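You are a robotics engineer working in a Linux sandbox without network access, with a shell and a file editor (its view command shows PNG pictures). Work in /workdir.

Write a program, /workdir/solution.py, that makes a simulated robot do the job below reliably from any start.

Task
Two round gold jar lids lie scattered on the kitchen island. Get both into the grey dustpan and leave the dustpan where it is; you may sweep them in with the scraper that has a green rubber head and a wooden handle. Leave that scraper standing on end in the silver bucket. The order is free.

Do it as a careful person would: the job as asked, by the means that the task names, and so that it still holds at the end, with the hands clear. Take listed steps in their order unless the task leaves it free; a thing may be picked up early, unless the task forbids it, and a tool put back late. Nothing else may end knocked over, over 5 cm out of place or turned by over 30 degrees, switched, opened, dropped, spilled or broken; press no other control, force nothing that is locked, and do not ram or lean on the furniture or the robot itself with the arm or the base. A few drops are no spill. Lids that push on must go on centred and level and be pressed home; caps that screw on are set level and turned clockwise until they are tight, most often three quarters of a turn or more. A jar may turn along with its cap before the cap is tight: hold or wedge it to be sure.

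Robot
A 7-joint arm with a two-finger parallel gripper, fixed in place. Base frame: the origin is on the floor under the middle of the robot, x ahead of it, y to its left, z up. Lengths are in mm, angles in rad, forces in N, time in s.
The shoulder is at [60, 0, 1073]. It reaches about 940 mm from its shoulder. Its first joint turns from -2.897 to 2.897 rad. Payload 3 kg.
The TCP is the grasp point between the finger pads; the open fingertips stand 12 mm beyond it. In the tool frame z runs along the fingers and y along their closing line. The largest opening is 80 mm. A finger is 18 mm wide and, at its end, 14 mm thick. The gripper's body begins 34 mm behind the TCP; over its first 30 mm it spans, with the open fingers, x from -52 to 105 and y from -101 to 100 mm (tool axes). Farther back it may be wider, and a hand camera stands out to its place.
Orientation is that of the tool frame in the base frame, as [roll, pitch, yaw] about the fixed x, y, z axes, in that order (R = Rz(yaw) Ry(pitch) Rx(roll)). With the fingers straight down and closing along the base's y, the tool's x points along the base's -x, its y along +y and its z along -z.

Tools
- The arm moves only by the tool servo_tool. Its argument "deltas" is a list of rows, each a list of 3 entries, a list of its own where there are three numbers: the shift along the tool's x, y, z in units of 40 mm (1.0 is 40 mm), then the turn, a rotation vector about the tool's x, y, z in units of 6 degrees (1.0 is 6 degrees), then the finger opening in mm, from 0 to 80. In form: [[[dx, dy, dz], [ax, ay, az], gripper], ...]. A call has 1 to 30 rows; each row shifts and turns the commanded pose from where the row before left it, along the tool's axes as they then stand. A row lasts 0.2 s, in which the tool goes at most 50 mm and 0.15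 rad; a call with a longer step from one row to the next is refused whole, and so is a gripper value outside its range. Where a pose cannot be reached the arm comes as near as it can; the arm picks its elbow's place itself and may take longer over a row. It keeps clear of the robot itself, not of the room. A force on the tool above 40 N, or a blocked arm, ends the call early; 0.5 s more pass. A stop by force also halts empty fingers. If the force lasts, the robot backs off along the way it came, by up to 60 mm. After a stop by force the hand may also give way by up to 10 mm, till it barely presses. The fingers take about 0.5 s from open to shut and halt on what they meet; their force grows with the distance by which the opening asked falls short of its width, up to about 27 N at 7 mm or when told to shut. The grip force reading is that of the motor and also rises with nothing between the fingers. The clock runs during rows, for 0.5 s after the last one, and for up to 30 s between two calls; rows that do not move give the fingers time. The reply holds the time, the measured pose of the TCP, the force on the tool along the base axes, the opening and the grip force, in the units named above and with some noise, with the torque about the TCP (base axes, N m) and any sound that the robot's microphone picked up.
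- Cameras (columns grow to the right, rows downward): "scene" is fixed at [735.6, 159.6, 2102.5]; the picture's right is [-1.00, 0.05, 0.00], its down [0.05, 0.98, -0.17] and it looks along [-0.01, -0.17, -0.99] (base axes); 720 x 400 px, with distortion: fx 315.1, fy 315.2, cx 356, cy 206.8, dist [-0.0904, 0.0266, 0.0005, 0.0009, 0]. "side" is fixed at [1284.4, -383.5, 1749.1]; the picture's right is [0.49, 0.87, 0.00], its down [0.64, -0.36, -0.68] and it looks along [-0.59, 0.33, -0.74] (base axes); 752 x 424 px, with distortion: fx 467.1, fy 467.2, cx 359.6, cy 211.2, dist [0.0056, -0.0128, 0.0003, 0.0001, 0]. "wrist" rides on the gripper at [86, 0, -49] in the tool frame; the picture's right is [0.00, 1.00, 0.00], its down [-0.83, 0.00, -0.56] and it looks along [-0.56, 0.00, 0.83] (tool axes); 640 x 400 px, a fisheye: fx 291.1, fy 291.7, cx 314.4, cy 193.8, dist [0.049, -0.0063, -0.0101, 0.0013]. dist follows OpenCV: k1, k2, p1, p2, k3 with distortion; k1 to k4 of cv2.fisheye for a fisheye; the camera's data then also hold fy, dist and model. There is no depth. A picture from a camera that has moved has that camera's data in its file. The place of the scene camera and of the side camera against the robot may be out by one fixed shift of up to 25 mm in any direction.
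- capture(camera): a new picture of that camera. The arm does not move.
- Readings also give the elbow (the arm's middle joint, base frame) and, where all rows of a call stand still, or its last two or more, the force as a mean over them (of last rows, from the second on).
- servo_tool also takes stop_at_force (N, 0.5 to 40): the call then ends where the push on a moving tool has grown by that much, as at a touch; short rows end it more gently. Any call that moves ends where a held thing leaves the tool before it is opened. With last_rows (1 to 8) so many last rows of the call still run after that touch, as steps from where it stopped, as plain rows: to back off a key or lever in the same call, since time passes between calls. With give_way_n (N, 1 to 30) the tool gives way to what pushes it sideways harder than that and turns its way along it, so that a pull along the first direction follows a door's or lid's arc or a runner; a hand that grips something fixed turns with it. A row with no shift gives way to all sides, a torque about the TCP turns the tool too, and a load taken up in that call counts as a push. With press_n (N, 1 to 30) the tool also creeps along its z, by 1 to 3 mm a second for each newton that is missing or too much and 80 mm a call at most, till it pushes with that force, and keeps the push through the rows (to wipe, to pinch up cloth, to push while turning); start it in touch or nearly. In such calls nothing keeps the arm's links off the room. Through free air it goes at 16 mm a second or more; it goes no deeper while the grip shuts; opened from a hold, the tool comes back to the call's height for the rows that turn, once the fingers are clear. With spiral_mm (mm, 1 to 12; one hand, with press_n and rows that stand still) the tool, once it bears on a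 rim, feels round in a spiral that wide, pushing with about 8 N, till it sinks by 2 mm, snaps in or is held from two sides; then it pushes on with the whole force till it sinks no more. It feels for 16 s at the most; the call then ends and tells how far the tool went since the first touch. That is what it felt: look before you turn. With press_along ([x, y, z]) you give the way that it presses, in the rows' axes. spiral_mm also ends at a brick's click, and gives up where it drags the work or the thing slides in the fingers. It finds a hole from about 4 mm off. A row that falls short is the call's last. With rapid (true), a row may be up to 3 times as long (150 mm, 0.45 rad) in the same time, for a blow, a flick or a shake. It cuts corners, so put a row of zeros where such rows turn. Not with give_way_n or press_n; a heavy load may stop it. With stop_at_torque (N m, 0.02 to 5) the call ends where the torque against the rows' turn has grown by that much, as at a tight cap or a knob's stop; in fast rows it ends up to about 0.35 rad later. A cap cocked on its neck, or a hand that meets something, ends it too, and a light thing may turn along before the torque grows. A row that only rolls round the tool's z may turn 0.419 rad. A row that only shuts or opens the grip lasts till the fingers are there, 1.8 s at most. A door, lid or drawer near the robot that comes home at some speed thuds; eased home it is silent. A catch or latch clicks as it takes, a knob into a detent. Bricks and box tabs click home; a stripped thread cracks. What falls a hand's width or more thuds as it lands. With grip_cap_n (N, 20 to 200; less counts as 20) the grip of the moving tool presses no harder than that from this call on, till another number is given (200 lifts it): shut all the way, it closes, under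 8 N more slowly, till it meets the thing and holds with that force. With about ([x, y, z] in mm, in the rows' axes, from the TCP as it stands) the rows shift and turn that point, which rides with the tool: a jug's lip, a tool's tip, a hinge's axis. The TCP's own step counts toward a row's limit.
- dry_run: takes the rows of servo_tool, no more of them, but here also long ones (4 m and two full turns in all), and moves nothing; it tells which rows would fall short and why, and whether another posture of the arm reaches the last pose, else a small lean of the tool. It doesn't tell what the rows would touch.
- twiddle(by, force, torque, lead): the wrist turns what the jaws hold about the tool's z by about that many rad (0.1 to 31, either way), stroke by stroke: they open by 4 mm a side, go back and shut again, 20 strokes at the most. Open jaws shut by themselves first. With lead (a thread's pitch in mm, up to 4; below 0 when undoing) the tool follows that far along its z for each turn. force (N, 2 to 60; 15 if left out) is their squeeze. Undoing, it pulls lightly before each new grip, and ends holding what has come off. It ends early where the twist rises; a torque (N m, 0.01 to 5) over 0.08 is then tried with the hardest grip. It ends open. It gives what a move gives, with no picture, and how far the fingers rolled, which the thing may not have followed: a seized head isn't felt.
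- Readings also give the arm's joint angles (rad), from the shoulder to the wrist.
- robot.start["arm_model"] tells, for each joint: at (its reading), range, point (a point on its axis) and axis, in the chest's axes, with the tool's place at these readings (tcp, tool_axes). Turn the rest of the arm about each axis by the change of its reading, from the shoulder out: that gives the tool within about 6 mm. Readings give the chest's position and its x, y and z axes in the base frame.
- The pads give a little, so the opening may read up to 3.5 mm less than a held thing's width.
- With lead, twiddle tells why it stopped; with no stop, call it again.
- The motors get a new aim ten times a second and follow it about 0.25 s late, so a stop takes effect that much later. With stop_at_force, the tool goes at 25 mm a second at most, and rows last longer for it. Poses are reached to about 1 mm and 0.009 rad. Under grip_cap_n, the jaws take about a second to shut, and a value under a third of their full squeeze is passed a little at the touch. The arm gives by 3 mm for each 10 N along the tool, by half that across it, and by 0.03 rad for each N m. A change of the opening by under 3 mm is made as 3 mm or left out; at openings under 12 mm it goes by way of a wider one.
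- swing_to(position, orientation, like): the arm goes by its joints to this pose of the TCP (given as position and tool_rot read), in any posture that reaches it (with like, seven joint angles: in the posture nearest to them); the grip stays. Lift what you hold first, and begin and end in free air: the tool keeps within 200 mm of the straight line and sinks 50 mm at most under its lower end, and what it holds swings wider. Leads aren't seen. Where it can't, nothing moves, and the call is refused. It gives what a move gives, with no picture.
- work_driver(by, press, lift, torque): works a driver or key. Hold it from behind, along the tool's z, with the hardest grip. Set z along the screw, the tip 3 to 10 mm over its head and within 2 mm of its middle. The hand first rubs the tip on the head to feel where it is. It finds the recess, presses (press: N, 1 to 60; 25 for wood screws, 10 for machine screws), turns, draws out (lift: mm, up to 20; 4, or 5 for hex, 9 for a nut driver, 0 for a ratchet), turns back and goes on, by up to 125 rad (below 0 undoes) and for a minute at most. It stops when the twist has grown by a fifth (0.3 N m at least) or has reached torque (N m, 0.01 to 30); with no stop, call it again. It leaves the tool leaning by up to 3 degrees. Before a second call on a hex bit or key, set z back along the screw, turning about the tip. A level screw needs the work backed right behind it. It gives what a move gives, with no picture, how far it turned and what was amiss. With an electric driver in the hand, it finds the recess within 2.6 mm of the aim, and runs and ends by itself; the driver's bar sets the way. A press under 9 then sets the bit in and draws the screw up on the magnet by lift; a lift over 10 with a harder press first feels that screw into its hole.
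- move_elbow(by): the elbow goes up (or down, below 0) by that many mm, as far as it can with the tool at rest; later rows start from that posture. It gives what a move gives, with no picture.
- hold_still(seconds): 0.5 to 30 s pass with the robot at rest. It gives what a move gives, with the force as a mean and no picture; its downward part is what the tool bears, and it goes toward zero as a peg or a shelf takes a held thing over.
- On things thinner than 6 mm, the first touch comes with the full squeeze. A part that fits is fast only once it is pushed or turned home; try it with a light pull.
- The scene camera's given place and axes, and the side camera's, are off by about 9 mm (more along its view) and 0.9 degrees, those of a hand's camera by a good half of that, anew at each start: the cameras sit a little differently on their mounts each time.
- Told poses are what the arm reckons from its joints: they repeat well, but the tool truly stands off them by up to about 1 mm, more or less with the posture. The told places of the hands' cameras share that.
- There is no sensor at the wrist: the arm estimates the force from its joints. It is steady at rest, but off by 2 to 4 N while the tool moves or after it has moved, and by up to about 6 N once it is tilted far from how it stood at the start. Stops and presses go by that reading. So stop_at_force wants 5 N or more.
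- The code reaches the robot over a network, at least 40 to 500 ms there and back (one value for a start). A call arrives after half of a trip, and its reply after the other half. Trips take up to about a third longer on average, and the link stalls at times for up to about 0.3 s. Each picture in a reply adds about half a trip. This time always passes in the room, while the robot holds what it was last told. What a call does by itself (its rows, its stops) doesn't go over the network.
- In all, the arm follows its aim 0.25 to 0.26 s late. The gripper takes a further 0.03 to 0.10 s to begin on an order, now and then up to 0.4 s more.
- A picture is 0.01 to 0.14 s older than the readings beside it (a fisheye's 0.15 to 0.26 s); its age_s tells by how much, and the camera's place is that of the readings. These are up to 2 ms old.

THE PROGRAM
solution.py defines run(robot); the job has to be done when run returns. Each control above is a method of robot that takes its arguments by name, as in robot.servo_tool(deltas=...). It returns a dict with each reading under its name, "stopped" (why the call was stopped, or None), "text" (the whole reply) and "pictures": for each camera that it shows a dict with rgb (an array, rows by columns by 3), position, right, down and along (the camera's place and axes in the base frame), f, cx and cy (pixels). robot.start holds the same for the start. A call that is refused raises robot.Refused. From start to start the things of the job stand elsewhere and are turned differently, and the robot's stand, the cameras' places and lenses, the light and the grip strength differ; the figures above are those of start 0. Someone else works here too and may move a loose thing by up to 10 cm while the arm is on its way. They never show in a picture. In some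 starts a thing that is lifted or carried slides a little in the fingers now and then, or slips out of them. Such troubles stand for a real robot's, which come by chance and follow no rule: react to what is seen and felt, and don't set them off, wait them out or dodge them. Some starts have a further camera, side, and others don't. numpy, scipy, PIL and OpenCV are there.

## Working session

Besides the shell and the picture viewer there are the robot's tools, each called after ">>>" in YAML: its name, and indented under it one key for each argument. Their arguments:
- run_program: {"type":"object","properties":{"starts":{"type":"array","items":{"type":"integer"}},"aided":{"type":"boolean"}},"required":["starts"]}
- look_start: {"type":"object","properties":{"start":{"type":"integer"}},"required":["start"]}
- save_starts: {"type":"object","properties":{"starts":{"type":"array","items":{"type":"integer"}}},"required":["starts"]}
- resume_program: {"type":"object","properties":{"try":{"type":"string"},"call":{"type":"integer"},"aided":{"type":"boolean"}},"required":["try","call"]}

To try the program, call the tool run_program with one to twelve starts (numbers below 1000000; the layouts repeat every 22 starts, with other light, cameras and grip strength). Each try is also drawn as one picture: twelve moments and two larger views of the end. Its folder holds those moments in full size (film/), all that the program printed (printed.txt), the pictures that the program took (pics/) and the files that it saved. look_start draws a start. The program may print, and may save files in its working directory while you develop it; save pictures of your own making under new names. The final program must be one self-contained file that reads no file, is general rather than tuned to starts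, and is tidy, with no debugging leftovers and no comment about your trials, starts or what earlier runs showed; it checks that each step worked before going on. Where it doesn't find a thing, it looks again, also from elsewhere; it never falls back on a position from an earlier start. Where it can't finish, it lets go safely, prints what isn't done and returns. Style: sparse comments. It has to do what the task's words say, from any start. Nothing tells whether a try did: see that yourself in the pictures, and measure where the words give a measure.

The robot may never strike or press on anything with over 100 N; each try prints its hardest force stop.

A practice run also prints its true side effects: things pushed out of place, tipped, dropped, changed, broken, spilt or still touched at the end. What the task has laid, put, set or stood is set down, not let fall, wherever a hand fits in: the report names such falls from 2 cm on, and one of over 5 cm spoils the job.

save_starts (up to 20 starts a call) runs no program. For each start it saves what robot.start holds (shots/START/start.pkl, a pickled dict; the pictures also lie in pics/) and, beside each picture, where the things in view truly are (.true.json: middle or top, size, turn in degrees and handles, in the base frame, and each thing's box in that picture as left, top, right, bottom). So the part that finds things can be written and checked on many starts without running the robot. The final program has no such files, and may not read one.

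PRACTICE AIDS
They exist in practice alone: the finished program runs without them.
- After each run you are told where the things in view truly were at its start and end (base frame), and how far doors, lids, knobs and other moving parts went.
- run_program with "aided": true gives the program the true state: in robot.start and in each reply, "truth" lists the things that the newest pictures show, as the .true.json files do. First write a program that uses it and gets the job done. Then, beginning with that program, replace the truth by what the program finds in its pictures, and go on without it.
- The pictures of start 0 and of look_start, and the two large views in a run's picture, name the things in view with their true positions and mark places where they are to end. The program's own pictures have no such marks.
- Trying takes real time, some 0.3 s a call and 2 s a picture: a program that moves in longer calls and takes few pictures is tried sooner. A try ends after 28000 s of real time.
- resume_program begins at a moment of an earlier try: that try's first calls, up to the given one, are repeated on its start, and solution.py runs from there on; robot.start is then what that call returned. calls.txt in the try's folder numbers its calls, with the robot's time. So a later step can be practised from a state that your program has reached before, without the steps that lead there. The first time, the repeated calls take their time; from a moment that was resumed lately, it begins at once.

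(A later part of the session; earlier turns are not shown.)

>>> run_program:
  starts: [46,49,51,52,48,54,56,58,60,62,64,65]
  aided: true

```text
start 46: the program ran to its end; ended at 281 s after 125 calls; force stops 0; side effects: none; picture: runs/020_start46/film.png
truly, at the start (base frame, mm): salsa jar lid middle [670.0, 140.0, 922.0], turned -90.0 degrees; dustpan middle [382.0, 250.0, 947.0], turned 0.0 degrees; pesto jar lid middle [720.0, 230.0, 922.0], turned -90.0 degrees; bowl scraper middle [851.0, 348.0, 919.0], turned 176.0 degrees; ice bucket top [910.0, 180.0, 919.0], turned -90.0 degrees; near bar stool middle [500.0, -31.0, 541.0], turned 180.0 degrees
truly, at the end (base frame, mm): salsa jar lid middle [456.0, 268.0, 927.0], turned -127.0 degrees; dustpan middle [382.0, 250.0, 947.0], turned 0.0 degrees; pesto jar lid middle [457.0, 180.0, 927.0], turned -60.0 degrees; bowl scraper middle [859.0, 131.0, 1053.0], turned -128.0 degrees; ice bucket top [908.0, 177.0, 919.0], turned -92.0 degrees
truly, parts that move: bag clip jaw turns from 0 (shut) to 20 (open) degrees: -0 at the start, -0 to -0 on the way, -0 at the end
Both lids lie in the dustpan and the scraper stands in the bucket.

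start 49: the program ran to its end; ended at 271 s after 122 calls; force stops 0; side effects: none; picture: runs/020_start49/film.png
truly, at the start (base frame, mm): salsa jar lid middle [670.0, 190.0, 922.0], turned -90.0 degrees; dustpan middle [382.0, 300.0, 947.0], turned 0.0 degrees; pesto jar lid middle [720.0, 280.0, 922.0], turned -90.0 degrees; bowl scraper middle [783.0, 390.0, 919.0], turned 175.0 degrees; ice bucket top [910.0, 230.0, 919.0], turned -90.0 degrees; napkin pack middle [390.0, 650.0, 997.0], turned -78.0 degrees; napkin holder middle [390.0, 650.0, 981.0], turned -78.0 degrees
truly, at the end (base frame, mm): salsa jar lid middle [464.0, 278.0, 927.0], turned -62.0 degrees; dustpan middle [382.0, 300.0, 947.0], turned 0.0 degrees; pesto jar lid middle [462.0, 365.0, 927.0], turned 16.0 degrees; bowl scraper middle [857.0, 177.0, 1055.0], turned -129.0 degrees; ice bucket top [909.0, 225.0, 919.0], turned -94.0 degrees
truly, parts that move: bag clip jaw turns from 0 (shut) to 20 (open) degrees: -0 at the start, -0 to -0 on the way, -0 at the end
Trying again: something lies under a finger.
Both lids lie in the dustpan and the scraper stands in the bucket.

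start 51: the program ran to its end; ended at 265 s after 129 calls; force stops 0; side effects: none; picture: runs/020_start51/film.png
truly, at the start (base frame, mm): salsa jar lid middle [670.0, 90.0, 922.0], turned -90.0 degrees; dustpan middle [302.0, 321.0, 947.0], turned 0.0 degrees; pesto jar lid middle [720.0, 180.0, 922.0], turned -90.0 degrees; bowl scraper middle [914.0, 326.0, 919.0], turned -177.0 degrees; ice bucket top [910.0, 130.0, 919.0], turned -90.0 degrees
truly, at the end (base frame, mm): salsa jar lid middle [372.0, 352.0, 926.0], turned -96.0 degrees; dustpan middle [302.0, 321.0, 947.0], turned 0.0 degrees; pesto jar lid middle [375.0, 264.0, 927.0], turned -96.0 degrees; bowl scraper middle [858.0, 79.0, 1055.0], turned -127.0 degrees; ice bucket top [909.0, 128.0, 919.0], turned -91.0 degrees; bouquet middle [689.0, 542.0, 1227.0], turned -90.0 degrees; pen middle [620.0, 370.0, 919.0], turned -15.0 degrees
truly, parts that move: bag clip jaw turns from 0 (shut) to 20 (open) degrees: -0 at the start, -0 to -0 on the way, -0 at the end
Both lids lie in the dustpan and the scraper stands in the bucket.

start 52: the program ran to its end; ended at 371 s after 184 calls; force stops 0; side effects: none; picture: runs/020_start52/film.png
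truly, at the start (base frame, mm): salsa jar lid middle [740.0, 30.0, 922.0], turned 180.0 degrees; dustpan middle [850.0, 318.0, 947.0], turned -90.0 degrees; pesto jar lid middle [830.0, -20.0, 922.0], turned 180.0 degrees; bowl scraper middle [920.0, -10.0, 919.0], turned -91.0 degrees
truly, at the end (base frame, mm): salsa jar lid middle [804.0, 242.0, 927.0], turned 169.0 degrees; dustpan middle [850.0, 318.0, 947.0], turned -90.0 degrees; pesto jar lid middle [890.0, 240.0, 927.0], turned -98.0 degrees; bowl scraper middle [729.0, -159.0, 1054.0], turned 134.0 degrees; ice bucket middle [778.0, -208.0, 1000.0], turned -179.0 degrees
truly, parts that move: bag clip jaw turns from 0 (shut) to 20 (open) degrees: -0 at the start, -0 to -0 on the way, -0 at the end
Both lids lie in the dustpan and the scraper stands in the bucket.

start 48: the program ran to its end; ended at 258 s after 127 calls; force stops 0; side effects: none; picture: runs/020_start48/film.png
truly, at the start (base frame, mm): salsa jar lid middle [670.0, 140.0, 922.0], turned -90.0 degrees; dustpan middle [382.0, 250.0, 947.0], turned 0.0 degrees; pesto jar lid middle [720.0, 230.0, 922.0], turned -90.0 degrees; bowl scraper middle [809.0, 335.0, 919.0], turned -5.0 degrees; ice bucket top [910.0, 180.0, 919.0], turned -90.0 degrees
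truly, at the end (base frame, mm): salsa jar lid middle [451.0, 220.0, 926.0], turned -67.0 degrees; dustpan middle [382.0, 250.0, 947.0], turned 0.0 degrees; pesto jar lid middle [451.0, 308.0, 926.0], turned 16.0 degrees; bowl scraper middle [859.0, 128.0, 1056.0], turned -130.0 degrees; ice bucket top [909.0, 179.0, 919.0], turned -90.0 degrees; ice bucket middle [909.0, 179.0, 1000.0], turned -90.0 degrees
truly, parts that move: bag clip jaw turns from 0 (shut) to 20 (open) degrees: -0 at the start, -0 to -0 on the way, -0 at the end
Both lids lie in the dustpan and the scraper stands in the bucket.

start 54: the program ran to its end; ended at 211 s after 105 calls; force stops 0; side effects: none; picture: runs/020_start54/film.png
truly, at the start (base frame, mm): salsa jar lid middle [670.0, 140.0, 922.0], turned -90.0 degrees; dustpan middle [382.0, 250.0, 947.0], turned 0.0 degrees; pesto jar lid middle [720.0, 230.0, 922.0], turned -90.0 degrees; bowl scraper middle [819.0, 327.0, 919.0], turned 178.0 degrees; ice bucket top [910.0, 180.0, 919.0], turned -90.0 degrees
truly, at the end (base frame, mm): salsa jar lid middle [452.0, 263.0, 926.0], turned -102.0 degrees; dustpan middle [382.0, 250.0, 947.0], turned 0.0 degrees; pesto jar lid middle [415.0, 194.0, 926.0], turned 101.0 degrees; bowl scraper middle [858.0, 129.0, 1054.0], turned -126.0 degrees; ice bucket top [909.0, 177.0, 919.0], turned -92.0 degrees; ice bucket middle [909.0, 177.0, 1000.0], turned -92.0 degrees
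truly, parts that move: bag clip jaw turns from 0 (shut) to 20 (open) degrees: -0 at the start, -0 to -0 on the way, -0 at the end
Both lids lie in the dustpan and the scraper stands in the bucket.

start 56: the program ran to its end; ended at 201 s after 99 calls; force stops 0; side effects: none; picture: runs/020_start56/film.png
truly, at the start (base frame, mm): salsa jar lid middle [375.0, 573.0, 922.0], turned -45.0 degrees; dustpan middle [93.0, 447.0, 947.0], turned 45.0 degrees; pesto jar lid middle [346.0, 672.0, 922.0], turned -45.0 degrees; bowl scraper middle [288.0, 767.0, 919.0], turned -134.0 degrees; ice bucket top [516.0, 771.0, 919.0], turned -45.0 degrees
truly, at the end (base frame, mm): salsa jar lid middle [167.0, 475.0, 927.0], turned -37.0 degrees; dustpan middle [93.0, 447.0, 947.0], turned 45.0 degrees; pesto jar lid middle [101.0, 538.0, 926.0], turned 61.0 degrees; bowl scraper middle [515.0, 698.0, 1054.0], turned -82.0 degrees; ice bucket top [517.0, 767.0, 919.0], turned -47.0 degrees
truly, parts that move: bag clip jaw turns from 0 (shut) to 20 (open) degrees: -0 at the start, -0 to -0 on the way, -0 at the end
Both lids lie in the dustpan and the scraper stands in the bucket.

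start 58: the program ran to its end; ended at 219 s after 120 calls; force stops 0; side effects: none; picture: runs/020_start58/film.png
truly, at the start (base frame, mm): salsa jar lid middle [740.0, 30.0, 922.0], turned -180.0 degrees; dustpan middle [850.0, 318.0, 947.0], turned -90.0 degrees; pesto jar lid middle [830.0, -20.0, 922.0], turned -180.0 degrees; bowl scraper middle [940.0, -101.0, 919.0], turned -180.0 degrees; ice bucket top [780.0, -210.0, 919.0], turned -180.0 degrees; ice bucket middle [780.0, -210.0, 1000.0], turned -180.0 degrees
truly, at the end (base frame, mm): salsa jar lid middle [799.0, 239.0, 927.0], turned -157.0 degrees; dustpan middle [850.0, 318.0, 947.0], turned -90.0 degrees; pesto jar lid middle [886.0, 237.0, 927.0], turned -66.0 degrees; bowl scraper middle [727.0, -161.0, 1054.0], turned 134.0 degrees; ice bucket top [778.0, -207.0, 919.0], turned -178.0 degrees; ice bucket middle [778.0, -207.0, 1000.0], turned -178.0 degrees
truly, parts that move: bag clip jaw turns from 0 (shut) to 20 (open) degrees: -0 at the start, -0 to -0 on the way, -0 at the end
Both lids lie in the dustpan and the scraper stands in the bucket.

start 60: the program ran to its end; ended at 270 s after 129 calls; force stops 0; side effects: none; picture: runs/020_start60/film.png
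truly, at the start (base frame, mm): salsa jar lid middle [670.0, 140.0, 922.0], turned -90.0 degrees; dustpan middle [382.0, 250.0, 947.0], turned 0.0 degrees; pesto jar lid middle [720.0, 230.0, 922.0], turned -90.0 degrees; bowl scraper middle [855.0, 358.0, 919.0], turned 167.0 degrees; ice bucket top [910.0, 180.0, 919.0], turned -90.0 degrees
truly, at the end (base frame, mm): salsa jar lid middle [454.0, 224.0, 927.0], turned -67.0 degrees; dustpan middle [382.0, 250.0, 947.0], turned 0.0 degrees; pesto jar lid middle [415.0, 291.0, 926.0], turned 53.0 degrees; bowl scraper middle [858.0, 129.0, 1054.0], turned -128.0 degrees; ice bucket top [909.0, 178.0, 919.0], turned -92.0 degrees
truly, parts that move: bag clip jaw turns from 0 (shut) to 20 (open) degrees: -0 at the start, -0 to -0 on the way, -0 at the end
Both lids lie in the dustpan and the scraper stands in the bucket.

start 62: the program ran to its end; ended at 250 s after 128 calls; force stops 0; side effects: none; picture: runs/020_start62/film.png
truly, at the start (base frame, mm): salsa jar lid middle [670.0, 140.0, 922.0], turned -90.0 degrees; dustpan middle [382.0, 250.0, 947.0], turned 0.0 degrees; pesto jar lid middle [720.0, 230.0, 922.0], turned -90.0 degrees; bowl scraper middle [853.0, 348.0, 919.0], turned 168.0 degrees; ice bucket top [910.0, 180.0, 919.0], turned -90.0 degrees
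truly, at the end (base frame, mm): salsa jar lid middle [457.0, 265.0, 927.0], turned -127.0 degrees; dustpan middle [382.0, 250.0, 947.0], turned 0.0 degrees; pesto jar lid middle [414.0, 199.0, 926.0], turned 98.0 degrees; bowl scraper middle [857.0, 127.0, 1055.0], turned -132.0 degrees; ice bucket top [908.0, 176.0, 919.0], turned -93.0 degrees
truly, parts that move: bag clip jaw turns from 0 (shut) to 20 (open) degrees: -0 at the start, -0 to -0 on the way, -0 at the end
Both lids lie in the dustpan and the scraper stands in the bucket.

start 64: the program ran to its end; ended at 329 s after 173 calls; force stops 0; side effects: none; picture: runs/020_start64/film.png
truly, at the start (base frame, mm): salsa jar lid middle [670.0, 90.0, 922.0], turned -90.0 degrees; dustpan middle [382.0, 200.0, 947.0], turned 0.0 degrees; pesto jar lid middle [720.0, 180.0, 922.0], turned -90.0 degrees; bowl scraper middle [745.0, 296.0, 919.0], turned 5.0 degrees; ice bucket top [910.0, 130.0, 919.0], turned -90.0 degrees; napkin pack middle [390.0, 550.0, 997.0], turned -78.0 degrees; napkin holder middle [390.0, 550.0, 981.0], turned -78.0 degrees; bouquet middle [689.0, 542.0, 1227.0], turned -90.0 degrees
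truly, at the end (base frame, mm): salsa jar lid middle [450.0, 178.0, 926.0], turned -79.0 degrees; dustpan middle [382.0, 200.0, 947.0], turned 0.0 degrees; pesto jar lid middle [451.0, 265.0, 926.0], turned 46.0 degrees; bowl scraper middle [859.0, 81.0, 1053.0], turned -126.0 degrees; ice bucket top [909.0, 128.0, 919.0], turned -91.0 degrees
truly, parts that move: bag clip jaw turns from 0 (shut) to 20 (open) degrees: -0 at the start, -0 to -0 on the way, -0 at the end
Trying again: it slipped out of the fingers.
Trying again: it slipped out of the fingers.
Both lids lie in the dustpan and the scraper stands in the bucket.

start 65: the program ran to its end; ended at 228 s after 122 calls; force stops 0; side effects: none; picture: runs/020_start65/film.png
truly, at the start (base frame, mm): salsa jar lid middle [670.0, 140.0, 922.0], turned -90.0 degrees; dustpan middle [382.0, 250.0, 947.0], turned 0.0 degrees; pesto jar lid middle [720.0, 230.0, 922.0], turned -90.0 degrees; bowl scraper middle [801.0, 340.0, 919.0], turned -90.0 degrees; ice bucket top [910.0, 180.0, 919.0], turned -90.0 degrees; napkin pack middle [390.0, 600.0, 997.0], turned -78.0 degrees; napkin holder middle [390.0, 600.0, 981.0], turned -78.0 degrees
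truly, at the end (base frame, mm): salsa jar lid middle [457.0, 264.0, 927.0], turned -127.0 degrees; dustpan middle [382.0, 250.0, 947.0], turned 0.0 degrees; pesto jar lid middle [417.0, 196.0, 926.0], turned 99.0 degrees; bowl scraper middle [856.0, 127.0, 1055.0], turned -129.0 degrees; ice bucket top [908.0, 175.0, 919.0], turned -94.0 degrees
truly, parts that move: bag clip jaw turns from 0 (shut) to 20 (open) degrees: -0 at the start, -0 to -0 on the way, -0 at the end
Both lids lie in the dustpan and the scraper stands in the bucket.
```

```bash
cd /workdir; ls; wc -l src/*.py; cat src/a_head.py src/b_see.py
```

```text
build.py
dev
pics
runs
shots
solution.py
src
start0
  106 src/a_head.py
  275 src/b_see.py
  158 src/c_arm.py
  350 src/d_plan.py
  268 src/e_job.py
 1157 total
"""Puts the two jar lids into the dustpan and stands the scraper in the bucket.

Lengths are in mm and angles in rad, in the robot's base frame unless noted.
"""
import time
from contextlib import suppress
from itertools import islice
from types import SimpleNamespace

import cv2
import numpy as np
from scipy import ndimage
from scipy.sparse.csgraph import dijkstra
from scipy.spatial import ConvexHull
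from scipy.spatial.transform import Rotation as Rot

COUNTER = 915.0
STOOL_TOP = 1098.0
LID_HEIGHT = 15.0
SCRAPER_HALF, SCRAPER_THICK, NECK = 140.0, 9.0, 57.0
RIM_Z, RIM_R, FLOOR_Z, FLOOR_R = COUNTER + 170, 90.0, COUNTER + 4, 76.0
LEAN_R = 86.0  # how far from the bucket's axis the handle is drawn, so that it surely rests on the rim
PAN_HALF, PAN_DEPTH, PAN_WALL, PAN_SLOPE, PAN_FLOOR, LIP = 121.0, 213.0, 58.0, 151.0, 3.0, 45.0
PLANT_Z, PLANT_R = (1085.0, 1190.0), (60.0, 190.0)
OPEN = 80.0
STRETCHED = 0.52  # the elbow joint's angle at full reach
PINCH = np.array([0.0, 0.0, 8.0])  # where the pads meet a flat thing, in tool axes
UP, ACROSS = np.array([0.0, 0.0, 1.0]), np.array([0.0, 1.0, 0.0])


class Failed(Exception):
    """A step did not work out; the job may try it again."""


def grid(*axes):
    return np.stack(np.meshgrid(*axes, indexing="ij"), -1).reshape(-1, len(axes)).astype(float)


def with_turns(xy, count):
    return np.c_[xy.repeat(count, 0), np.tile(np.arange(count) * 2 * np.pi / count, len(xy))]


def ramp(x, low, high):
    return np.clip((x - low) / (high - low), 0, 1)


def wrap(angle):
    return (angle + np.pi) % (2 * np.pi) - np.pi


def toward(angle):
    return np.stack([np.cos(angle), np.sin(angle), np.zeros_like(angle)], -1)


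def turn(axis, angle):
    angle, K = np.asarray(angle, float)[..., None, None], np.cross(np.eye(3), axis)
    return np.eye(3) + np.sin(angle) * K + (1 - np.cos(angle)) * (K @ K)


def apart(a, b):
    """Distance as seen from above."""
    return np.linalg.norm(np.asarray(a)[..., :2] - np.asarray(b)[..., :2], axis=-1)


def alike(a, b, distance, angle):
    """Whether two places (x, y) or poses (x, y, yaw) agree that well."""
    return apart(a, b) < distance and np.all(np.abs(wrap(a[2:] - b[2:])) < angle)


def at_height(xy, z):
    xy = np.asarray(xy, float)[..., :2]
    return np.concatenate([xy, np.broadcast_to(z, xy.shape[:-1])[..., None]], -1)


def placed(points, p, R):
    """Points of a frame, for each of its poses."""
    return p[..., None, :] + points @ np.swapaxes(R, -1, -2)


def from_local(points, poses):
    """Points of a thing, for each pose (x, y, yaw) of it on the counter."""
    return placed(points, at_height(poses, COUNTER), turn(UP, poses[..., 2]))


def to_local(points, pose):
    return (points - at_height(pose, COUNTER)) @ turn(UP, pose[2])


def in_batches(function, *arrays, size=1000):
    """Applies the function to a few rows at a time, which saves memory."""
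    return np.concatenate([function(*(a[k:k + size] for a in arrays)) for k in range(0, len(arrays[0]), size)])


def climb(score, seeds, step, keep=5, rounds=14):
    """Pattern search from the best seeds. Returns the best point and its score."""
    if not len(seeds):
        return np.zeros(len(step)), -np.inf
    x = seeds[np.argsort(-in_batches(score, seeds))[:keep]]
    moves = grid(*[(0, -1, 1)] * len(step)) * step
    for k in range(rounds):
        trial = x[:, None] + moves * 0.75 ** k
        value = score(trial.reshape(-1, len(step))).reshape(len(x), -1)
        x, best = trial[np.arange(len(x)), value.argmax(1)], value.max(1)
    return x[best.argmax()], best.max()


class View:
    """One hand-camera picture, its camera, and maps of the colours that matter."""

    def __init__(self, picture, shift=0):
        u, _, vt = np.linalg.svd(np.array([picture[k] for k in ("right", "down", "along")], float))
        self.axes = u @ vt
        self.place = np.array(picture["position"], float) + shift
        self.focal = np.array([picture["f"], picture.get("fy", picture["f"])])
        self.centre = np.array([picture["cx"], picture["cy"]])
        self.dist = np.array(picture.get("dist", np.zeros(5)), float)
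        self.fisheye = picture.get("model") == "fisheye"

        rgb = cv2.GaussianBlur(np.asarray(picture["rgb"], np.float32), (0, 0), 0.8) + 4
        rows, cols = np.indices(rgb.shape[:2])
        self.hidden = self.fisheye & (np.hypot(cols - self.centre[0], rows - self.centre[1]) > 312)
        grey, peak = rgb.mean(2), rgb.max(2)
        plain = rgb[(grey >= np.percentile(grey, 55)) & (peak <= max(245, np.percentile(peak, 80)))]
        log = np.log(rgb / np.median(plain / plain[:, 1:2], 0))
        red, yellow = log[..., 0] - log[..., 1], log[..., 1] - log[..., 2]
        self.light = log[..., 1] - np.log(np.median(plain[:, 1]))
        self.strength, self.hue = np.hypot(red, yellow), np.degrees(np.arctan2(yellow, red))
        self.gold = self.colour(78, 15, 0.5)
        self.wood = self.colour(58, 20, 0.35)
        self.green = self.colour(135, 25, 0.35)

    def colour(self, hue, width, strength):
        return ramp(self.strength, 0.08, strength) * ramp(np.abs(self.hue - hue), 1.5 * width, 0.5 * width)

    def clutter(self):
        """1 where the picture shows something else than bare counter."""
        grey = np.uint8(255 * ramp(self.light, -2, 1))
        detail = np.abs(grey.astype(float) - cv2.medianBlur(grey, 21)) * 3 / 255
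        return np.max([ramp(detail, 0.08, 0.18), ramp(self.strength, 0.13, 0.25), ramp(self.light, -0.7, -1)], 0)

    def project(self, points):
        x, y, z = np.moveaxis((points - self.place) @ self.axes.T, -1, 0)
        if self.fisheye:
            r = np.hypot(x, y) + 1e-9
            t = np.minimum(np.arctan2(r, z), 1.4)
            gain = t * np.polyval([*self.dist[3::-1], 1], t * t) / r
        else:
            z = np.maximum(z, 1)
            gain = np.polyval([*self.dist[1::-1], 1], np.minimum((x * x + y * y) / z ** 2, 2.5)) / z
        return np.stack([x * gain, y * gain], -1) * self.focal + self.centre

    def sample(self, image, points):
        """The image's values at these points; NaN where they can't be seen."""
        u, v = np.moveaxis(self.project(points), -1, 0)
        return ndimage.map_coordinates(np.where(self.hidden, np.nan, image), [v, u], order=1, cval=np.nan)

    def paint(self, canvas, corners, value):
        hull = cv2.convexHull(np.int32(16 * self.project(corners)))
        return cv2.fillConvexPoly(canvas, hull, value, shift=4)

    def hide(self, corners):
        self.hidden = self.hidden | (self.paint(np.zeros(self.hidden.shape, np.uint8), corners, 1) > 0)

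    def spots(self, image, z, level, spacing):
        """Places at height z where the image exceeds the level."""
        xy = grid(*[np.arange(-800, 800, spacing)] * 2) + self.place[:2]
        xy = xy[np.linalg.norm(xy, axis=1) < 1300]
        return xy[self.sample(image, at_height(xy, z)) > level]

    def contrast(self, image, points, normals, reach):
        """How much higher the image is just inside each edge point than just outside."""
        steps = [self.sample(image, points - d * normals) - self.sample(image, points + d * normals) for d in reach]
        return np.mean(steps, 0)

    def outline(self, image, poses, rows, reach):
        """Contrast along the silhouette of an upright-sided thing. Rows: x, y, normal's angle, height."""
        points = from_local(at_height(rows, 0), poses)
        normals = toward(poses[:, 2:3] + rows[:, 2])
        points[..., 2] += np.where(((self.place - points) * normals).sum(-1) > 0, 1, rows[:, 3])
        return self.contrast(image, points, normals, reach)


def edge(start, end, count):
    """Outline rows from start to end, each (x, y, height), with the outside on the right; mirrored in y."""
    x, y, z = np.linspace(start, end, count).T
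    angle = np.full(count, np.arctan2(start[0] - end[0], end[1] - start[1]))
    return np.r_[np.c_[x, y, angle, z], np.c_[x, -y, -angle, z]]


HEAD_EDGE = np.r_[edge((132, 26, 8), (62, 19, 8), 5), edge((140, 6, 8), (140, 18, 8), 2),
                  edge((57, 15, 8), (57, 13, 8), 1)]
HANDLE_EDGE = np.r_[edge((45, 8.5, 8), (-132, 8.5, 8), 8), edge((-140, 3, 8), (-140, 2, 8), 1)]
PAN_FRONT = edge((0, 10, 2), (0, PAN_HALF - 8, 2), 6)
PAN_SIDES = np.r_[edge((-8, PAN_HALF, 4), (-PAN_SLOPE, PAN_HALF, PAN_WALL), 6),
                  edge((-175, PAN_HALF, PAN_WALL), (-200, PAN_HALF, PAN_WALL), 2)]
PAN_BACK = edge((-PAN_DEPTH, PAN_HALF - 12, PAN_WALL), (-PAN_DEPTH, 35, PAN_WALL), 3)
LIP_BACK = edge((-LIP, 95, 2), (-LIP, 10, 2), 4)
LIP_SIDES = edge((-6, PAN_HALF, 3), (4 - LIP, PAN_HALF, 12), 4)
HEAD_SOLID = np.array([[x, side * y, z] for x, y, h in ((57, 18.5, 4), (133, 26.5, 4), (140, 21, 2.5))
                       for side in (-1, 1) for z in (-h, h)])
HANDLE_SOLID = grid((-SCRAPER_HALF, NECK), (-8.5, 8.5), (-4, 4))


def average(values, seen=1.0):
    """The mean of what can be seen, scaled down where that is less than this share."""
    return np.nansum(values, -1) / np.maximum(np.isfinite(values).sum(-1), seen * values.shape[-1])


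def camera_shift(picture, tcp, R):
    """Where the hand camera truly sits against its told place (tool axes), judged by the open fingers."""
    view = View(picture)
    # a point on an edge of the finger, and the edge's normal
    pad = [[9, 49.5, z, 0, -1, 0] for z in (-3, 0, 3, 6, 9)] + [[x, 49.5, -5, 0, 0, 1] for x in (-7, -4, -1, 2, 5, 7)]
    shell = [[9, 54.5, z, 0, 1, 0] for z in (-2, 2, 6, 9)] + [[9, y, 11, 0, 0, 1] for y in (43, 46, 48, 51, 53)]
    marks = np.array(pad + shell)
    on_dark_pad = np.tile(np.arange(len(marks)) < len(pad), 2)
    marks = np.r_[marks, marks * [1, -1, 1, 1, -1, 1]]

    def score(shifts):
        points = placed(marks[:, :3] - shifts[:, None], tcp, R)
        steps = view.contrast(view.light, points, marks[:, 3:] @ R.T, (0.5, 1.2))
        return average(np.tanh(2 * np.where(on_dark_pad, steps, np.abs(steps))))

    return climb(score, grid(*[np.arange(-15, 15.1, 1.5)] * 3), (0.7, 0.7, 0.7))[0]


def find_lids(view):
    """A list of (x, y, radius) with their scores."""
    around = toward(np.linspace(0, 2 * np.pi, 24, endpoint=False))

    def score(lids):
        points = at_height(lids, COUNTER + 2)[:, None] + around * lids[:, 2, None, None]
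        points[..., 2] += np.where(((view.place - points) * around).sum(-1) > 0, 0, LID_HEIGHT - 2)
        return average(view.contrast(view.gold, points, around, (1.5, 4, 9))) * (np.abs(lids[:, 2] - 29) < 6)

    found = []
    seeds = view.spots(view.gold, COUNTER + 8, 0.5, 6)
    while len(found) < 4:
        lid, value = climb(score, np.c_[seeds, np.full(len(seeds), 29)], (4, 4, 2), keep=2)
        if value < 0.4:
            break
        found.append((lid, value))
        seeds = seeds[np.linalg.norm(seeds - lid[:2], axis=1) > 42]
    return found


def find_scraper(view, near=None):
    """The lying scraper's middle and the direction of its head, and a score."""
    seen = 1.0 if near is None else 0.4

    def middle(heads):
        return heads - 100 * toward(heads[..., 2])

    def score(heads):
        head = average(view.outline(view.green, middle(heads), HEAD_EDGE, (1.5, 4, 10)), seen)
        handle = average(view.outline(view.wood, middle(heads), HANDLE_EDGE, (1.5, 4, 8)), seen)
        strayed = 0 if near is None else apart(middle(heads), near)
        return (head + handle) / 4 + np.minimum(head, handle) / 2 - strayed / 600

    seeds = with_turns(view.spots(view.green * (view.light > -1.6), COUNTER + 8, 0.6, 12), 90)
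    seeds = seeds[view.sample(view.wood, at_height(middle(seeds), COUNTER + 8)) > 0.3]
    if near is not None:
        seeds = np.r_[seeds, near + 100 * toward(near[2]) + grid((-10, 0, 10), (-10, 0, 10), (-0.05, 0, 0.05))]
    head, value = climb(score, seeds, (5, 5, 0.03))
    return middle(head), value


def dark_edges(view, poses, rows, level):
    return np.tanh(view.outline(-view.light, poses, rows, (2, 5, 12)) / level)


def find_pan(view):
    """The middle of the lip's front edge and the direction of the mouth, and a score."""
    def score(poses):
        parts = ((PAN_FRONT, 0.8, 0.35), (PAN_SIDES, 0.5, 0.3), (PAN_BACK, 0.5, 0.1), (LIP_BACK, 0.4, 0.25))
        return sum(weight * average(dark_edges(view, poses, rows, level)) for rows, level, weight in parts)

    seeds = with_turns(view.spots(-view.light, COUNTER + 2, 0.6, 14), 45)
    seeds += LIP / 2 * toward(seeds[:, 2])
    for x, y, brighter in ((20, 0, 0.5), (-80, 0, 0.1), (20, 70, 0.5), (20, -70, 0.5)):
        lip, beside = view.sample(view.light, from_local(np.array([[-LIP / 2, y, 2], [x, y, 2]]), seeds)).T
        seeds = seeds[~(beside - lip < brighter)]
    return climb(score, seeds, (6, 6, 0.05))


def find_lip(view, near):
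    """As find_pan, close to a known pose and from close by, where little more than the lip is in view."""
    def score(poses):
        parts = ((PAN_FRONT, 0.8), (LIP_BACK, 0.4), (LIP_SIDES, 0.8), (LIP_SIDES, 0.8))
        return average(np.hstack([dark_edges(view, poses, *part) for part in parts]), 0.35)

    return climb(score, near + grid(*[np.arange(-12, 13, 4)] * 2, (-0.03, 0, 0.03)), (2, 2, 0.01))


def rim_edges(view, places, radius, reach):
    """For buckets at these places, how clearly an edge runs along each piece of the rim."""
    around = toward(np.linspace(0, 2 * np.pi, 72, endpoint=False))
    rim = at_height(places, RIM_Z)[:, None] + radius * around
    across = np.abs(view.contrast(view.light, rim, around, (reach,)))
    along = np.abs(view.contrast(view.light, rim, np.cross(UP, around), (reach,)))
    return (across - along) / (across + along + 0.12)


def find_bucket(view, near=None):
    """The bucket's middle, from the circle of its rim, and a score."""
    def score(places):
        return average(rim_edges(view, places, RIM_R - 1.5, 3), 1.0 if near is None else 0.4)

    seeds = view.spots(view.light, RIM_Z, -np.inf, 6) if near is None else near + grid(*[np.arange(-9, 10, 3)] * 2)
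    return climb(score, seeds, (3, 3), keep=12)


def find_rim(view, near):
    """As find_bucket, but exactly, with the hand just over the rim."""
    seeds = near + grid(*[np.arange(-18, 19, 1.5)] * 2)
    return climb(lambda places: average(rim_edges(view, places, RIM_R, 1.2), 0.4), seeds, (1, 1))


def find_vase(view):
    """The middle of the green vase that holds the bouquet, and a score."""
    green = view.colour(125, 35, 0.3) * (view.light < -0.4)
    angle = np.r_[np.linspace(-1.1, 1.1, 6), np.repeat([-np.pi / 2, np.pi / 2], 4)]
    height = np.r_[np.full(6, 3), np.tile([50, 85, 120, 155], 2)]

    def score(places):
        away = view.place[:2] - places
        normals = toward(np.arctan2(away[:, 1:], away[:, :1]) + angle)
        points = at_height(places, COUNTER)[:, None] + 46 * normals + height[:, None] * UP
        steps = view.contrast(green, points, normals, (6, 16))
        return np.minimum(average(steps[:, :6]), average(steps[:, 6:])) / 2 + average(steps) / 2

    return climb(score, view.spots(green, COUNTER + 20, 0.5, 10), (5, 5))


def in_hand(points, hold):
    """Scraper points in tool axes; hold = (x, z, angle about y) of the scraper's middle."""
    return points @ turn(ACROSS, hold[2]).T + [hold[0], 0, hold[1]]


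def find_held(view, tcp, R, hold):
    """How the scraper lies between the fingers, which it may have slid through and pivoted in."""
    gain = [np.where(view.hidden, 0, weight * (2 * image - 1)) for weight, image in ((3, view.wood), (1, view.green))]

    def moved(slide, rise, pivot):
        x, _, z = turn(ACROSS, pivot) @ (in_hand(np.array([slide, 0, rise]), hold) - PINCH) + PINCH
        return np.array([x, z, hold[2] + pivot])

    def match(change):
        canvas = np.zeros(view.hidden.shape, np.uint8)
        for value, solid in ((1, HANDLE_SOLID), (2, HEAD_SOLID)):
            view.paint(canvas, tcp + in_hand(solid, moved(*change)) @ R.T, value)
        return gain[0][canvas == 1].sum() + gain[1][canvas == 2].sum() - 15 * change[1] ** 2 + 2e4 * min(change[2], 0)

    seeds = grid(np.arange(-24, 25, 6), (-2, 2), np.arange(0, 1.2, 0.07))
    change, _ = climb(lambda changes: np.array([match(c) for c in changes]), seeds, (3, 1.5, 0.04), keep=3, rounds=8)
    return moved(*change)


def find_standing(views, bucket):
    """The head of a scraper that stands on the bucket's floor and leans on its rim, and a score."""
    def axis(poses):
        foot = at_height(bucket + poses[:, :2], FLOOR_Z)
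        up = at_height(bucket, RIM_Z) + (FLOOR_R + 2) * toward(poses[:, 2]) - foot
        return foot, up / np.linalg.norm(up, axis=1, keepdims=True)

    def score(poses):
        foot, up = axis(poses)
        head = foot[:, None] + np.linspace(208, 272, 5)[:, None] * up[:, None]
        values = []
        for view in views:
            side = np.cross(head - view.place, up[:, None])
            side *= 40 / np.linalg.norm(side, axis=-1, keepdims=True)
            beside = np.fmin(view.sample(view.green, head + side), view.sample(view.green, head - side))
            values.append(average(view.sample(view.green, head) - np.nan_to_num(beside)))
        return np.sort(values, 0)[-2:].min(0) * (apart(poses, (0, 0)) < FLOOR_R - 6)

    pose, value = climb(score, with_turns(grid(*[np.arange(-60, 61, 15)] * 2), 48), (8, 8, 0.07))
    foot, up = axis(pose[None])
    return (foot + 240 * up)[0], value
```

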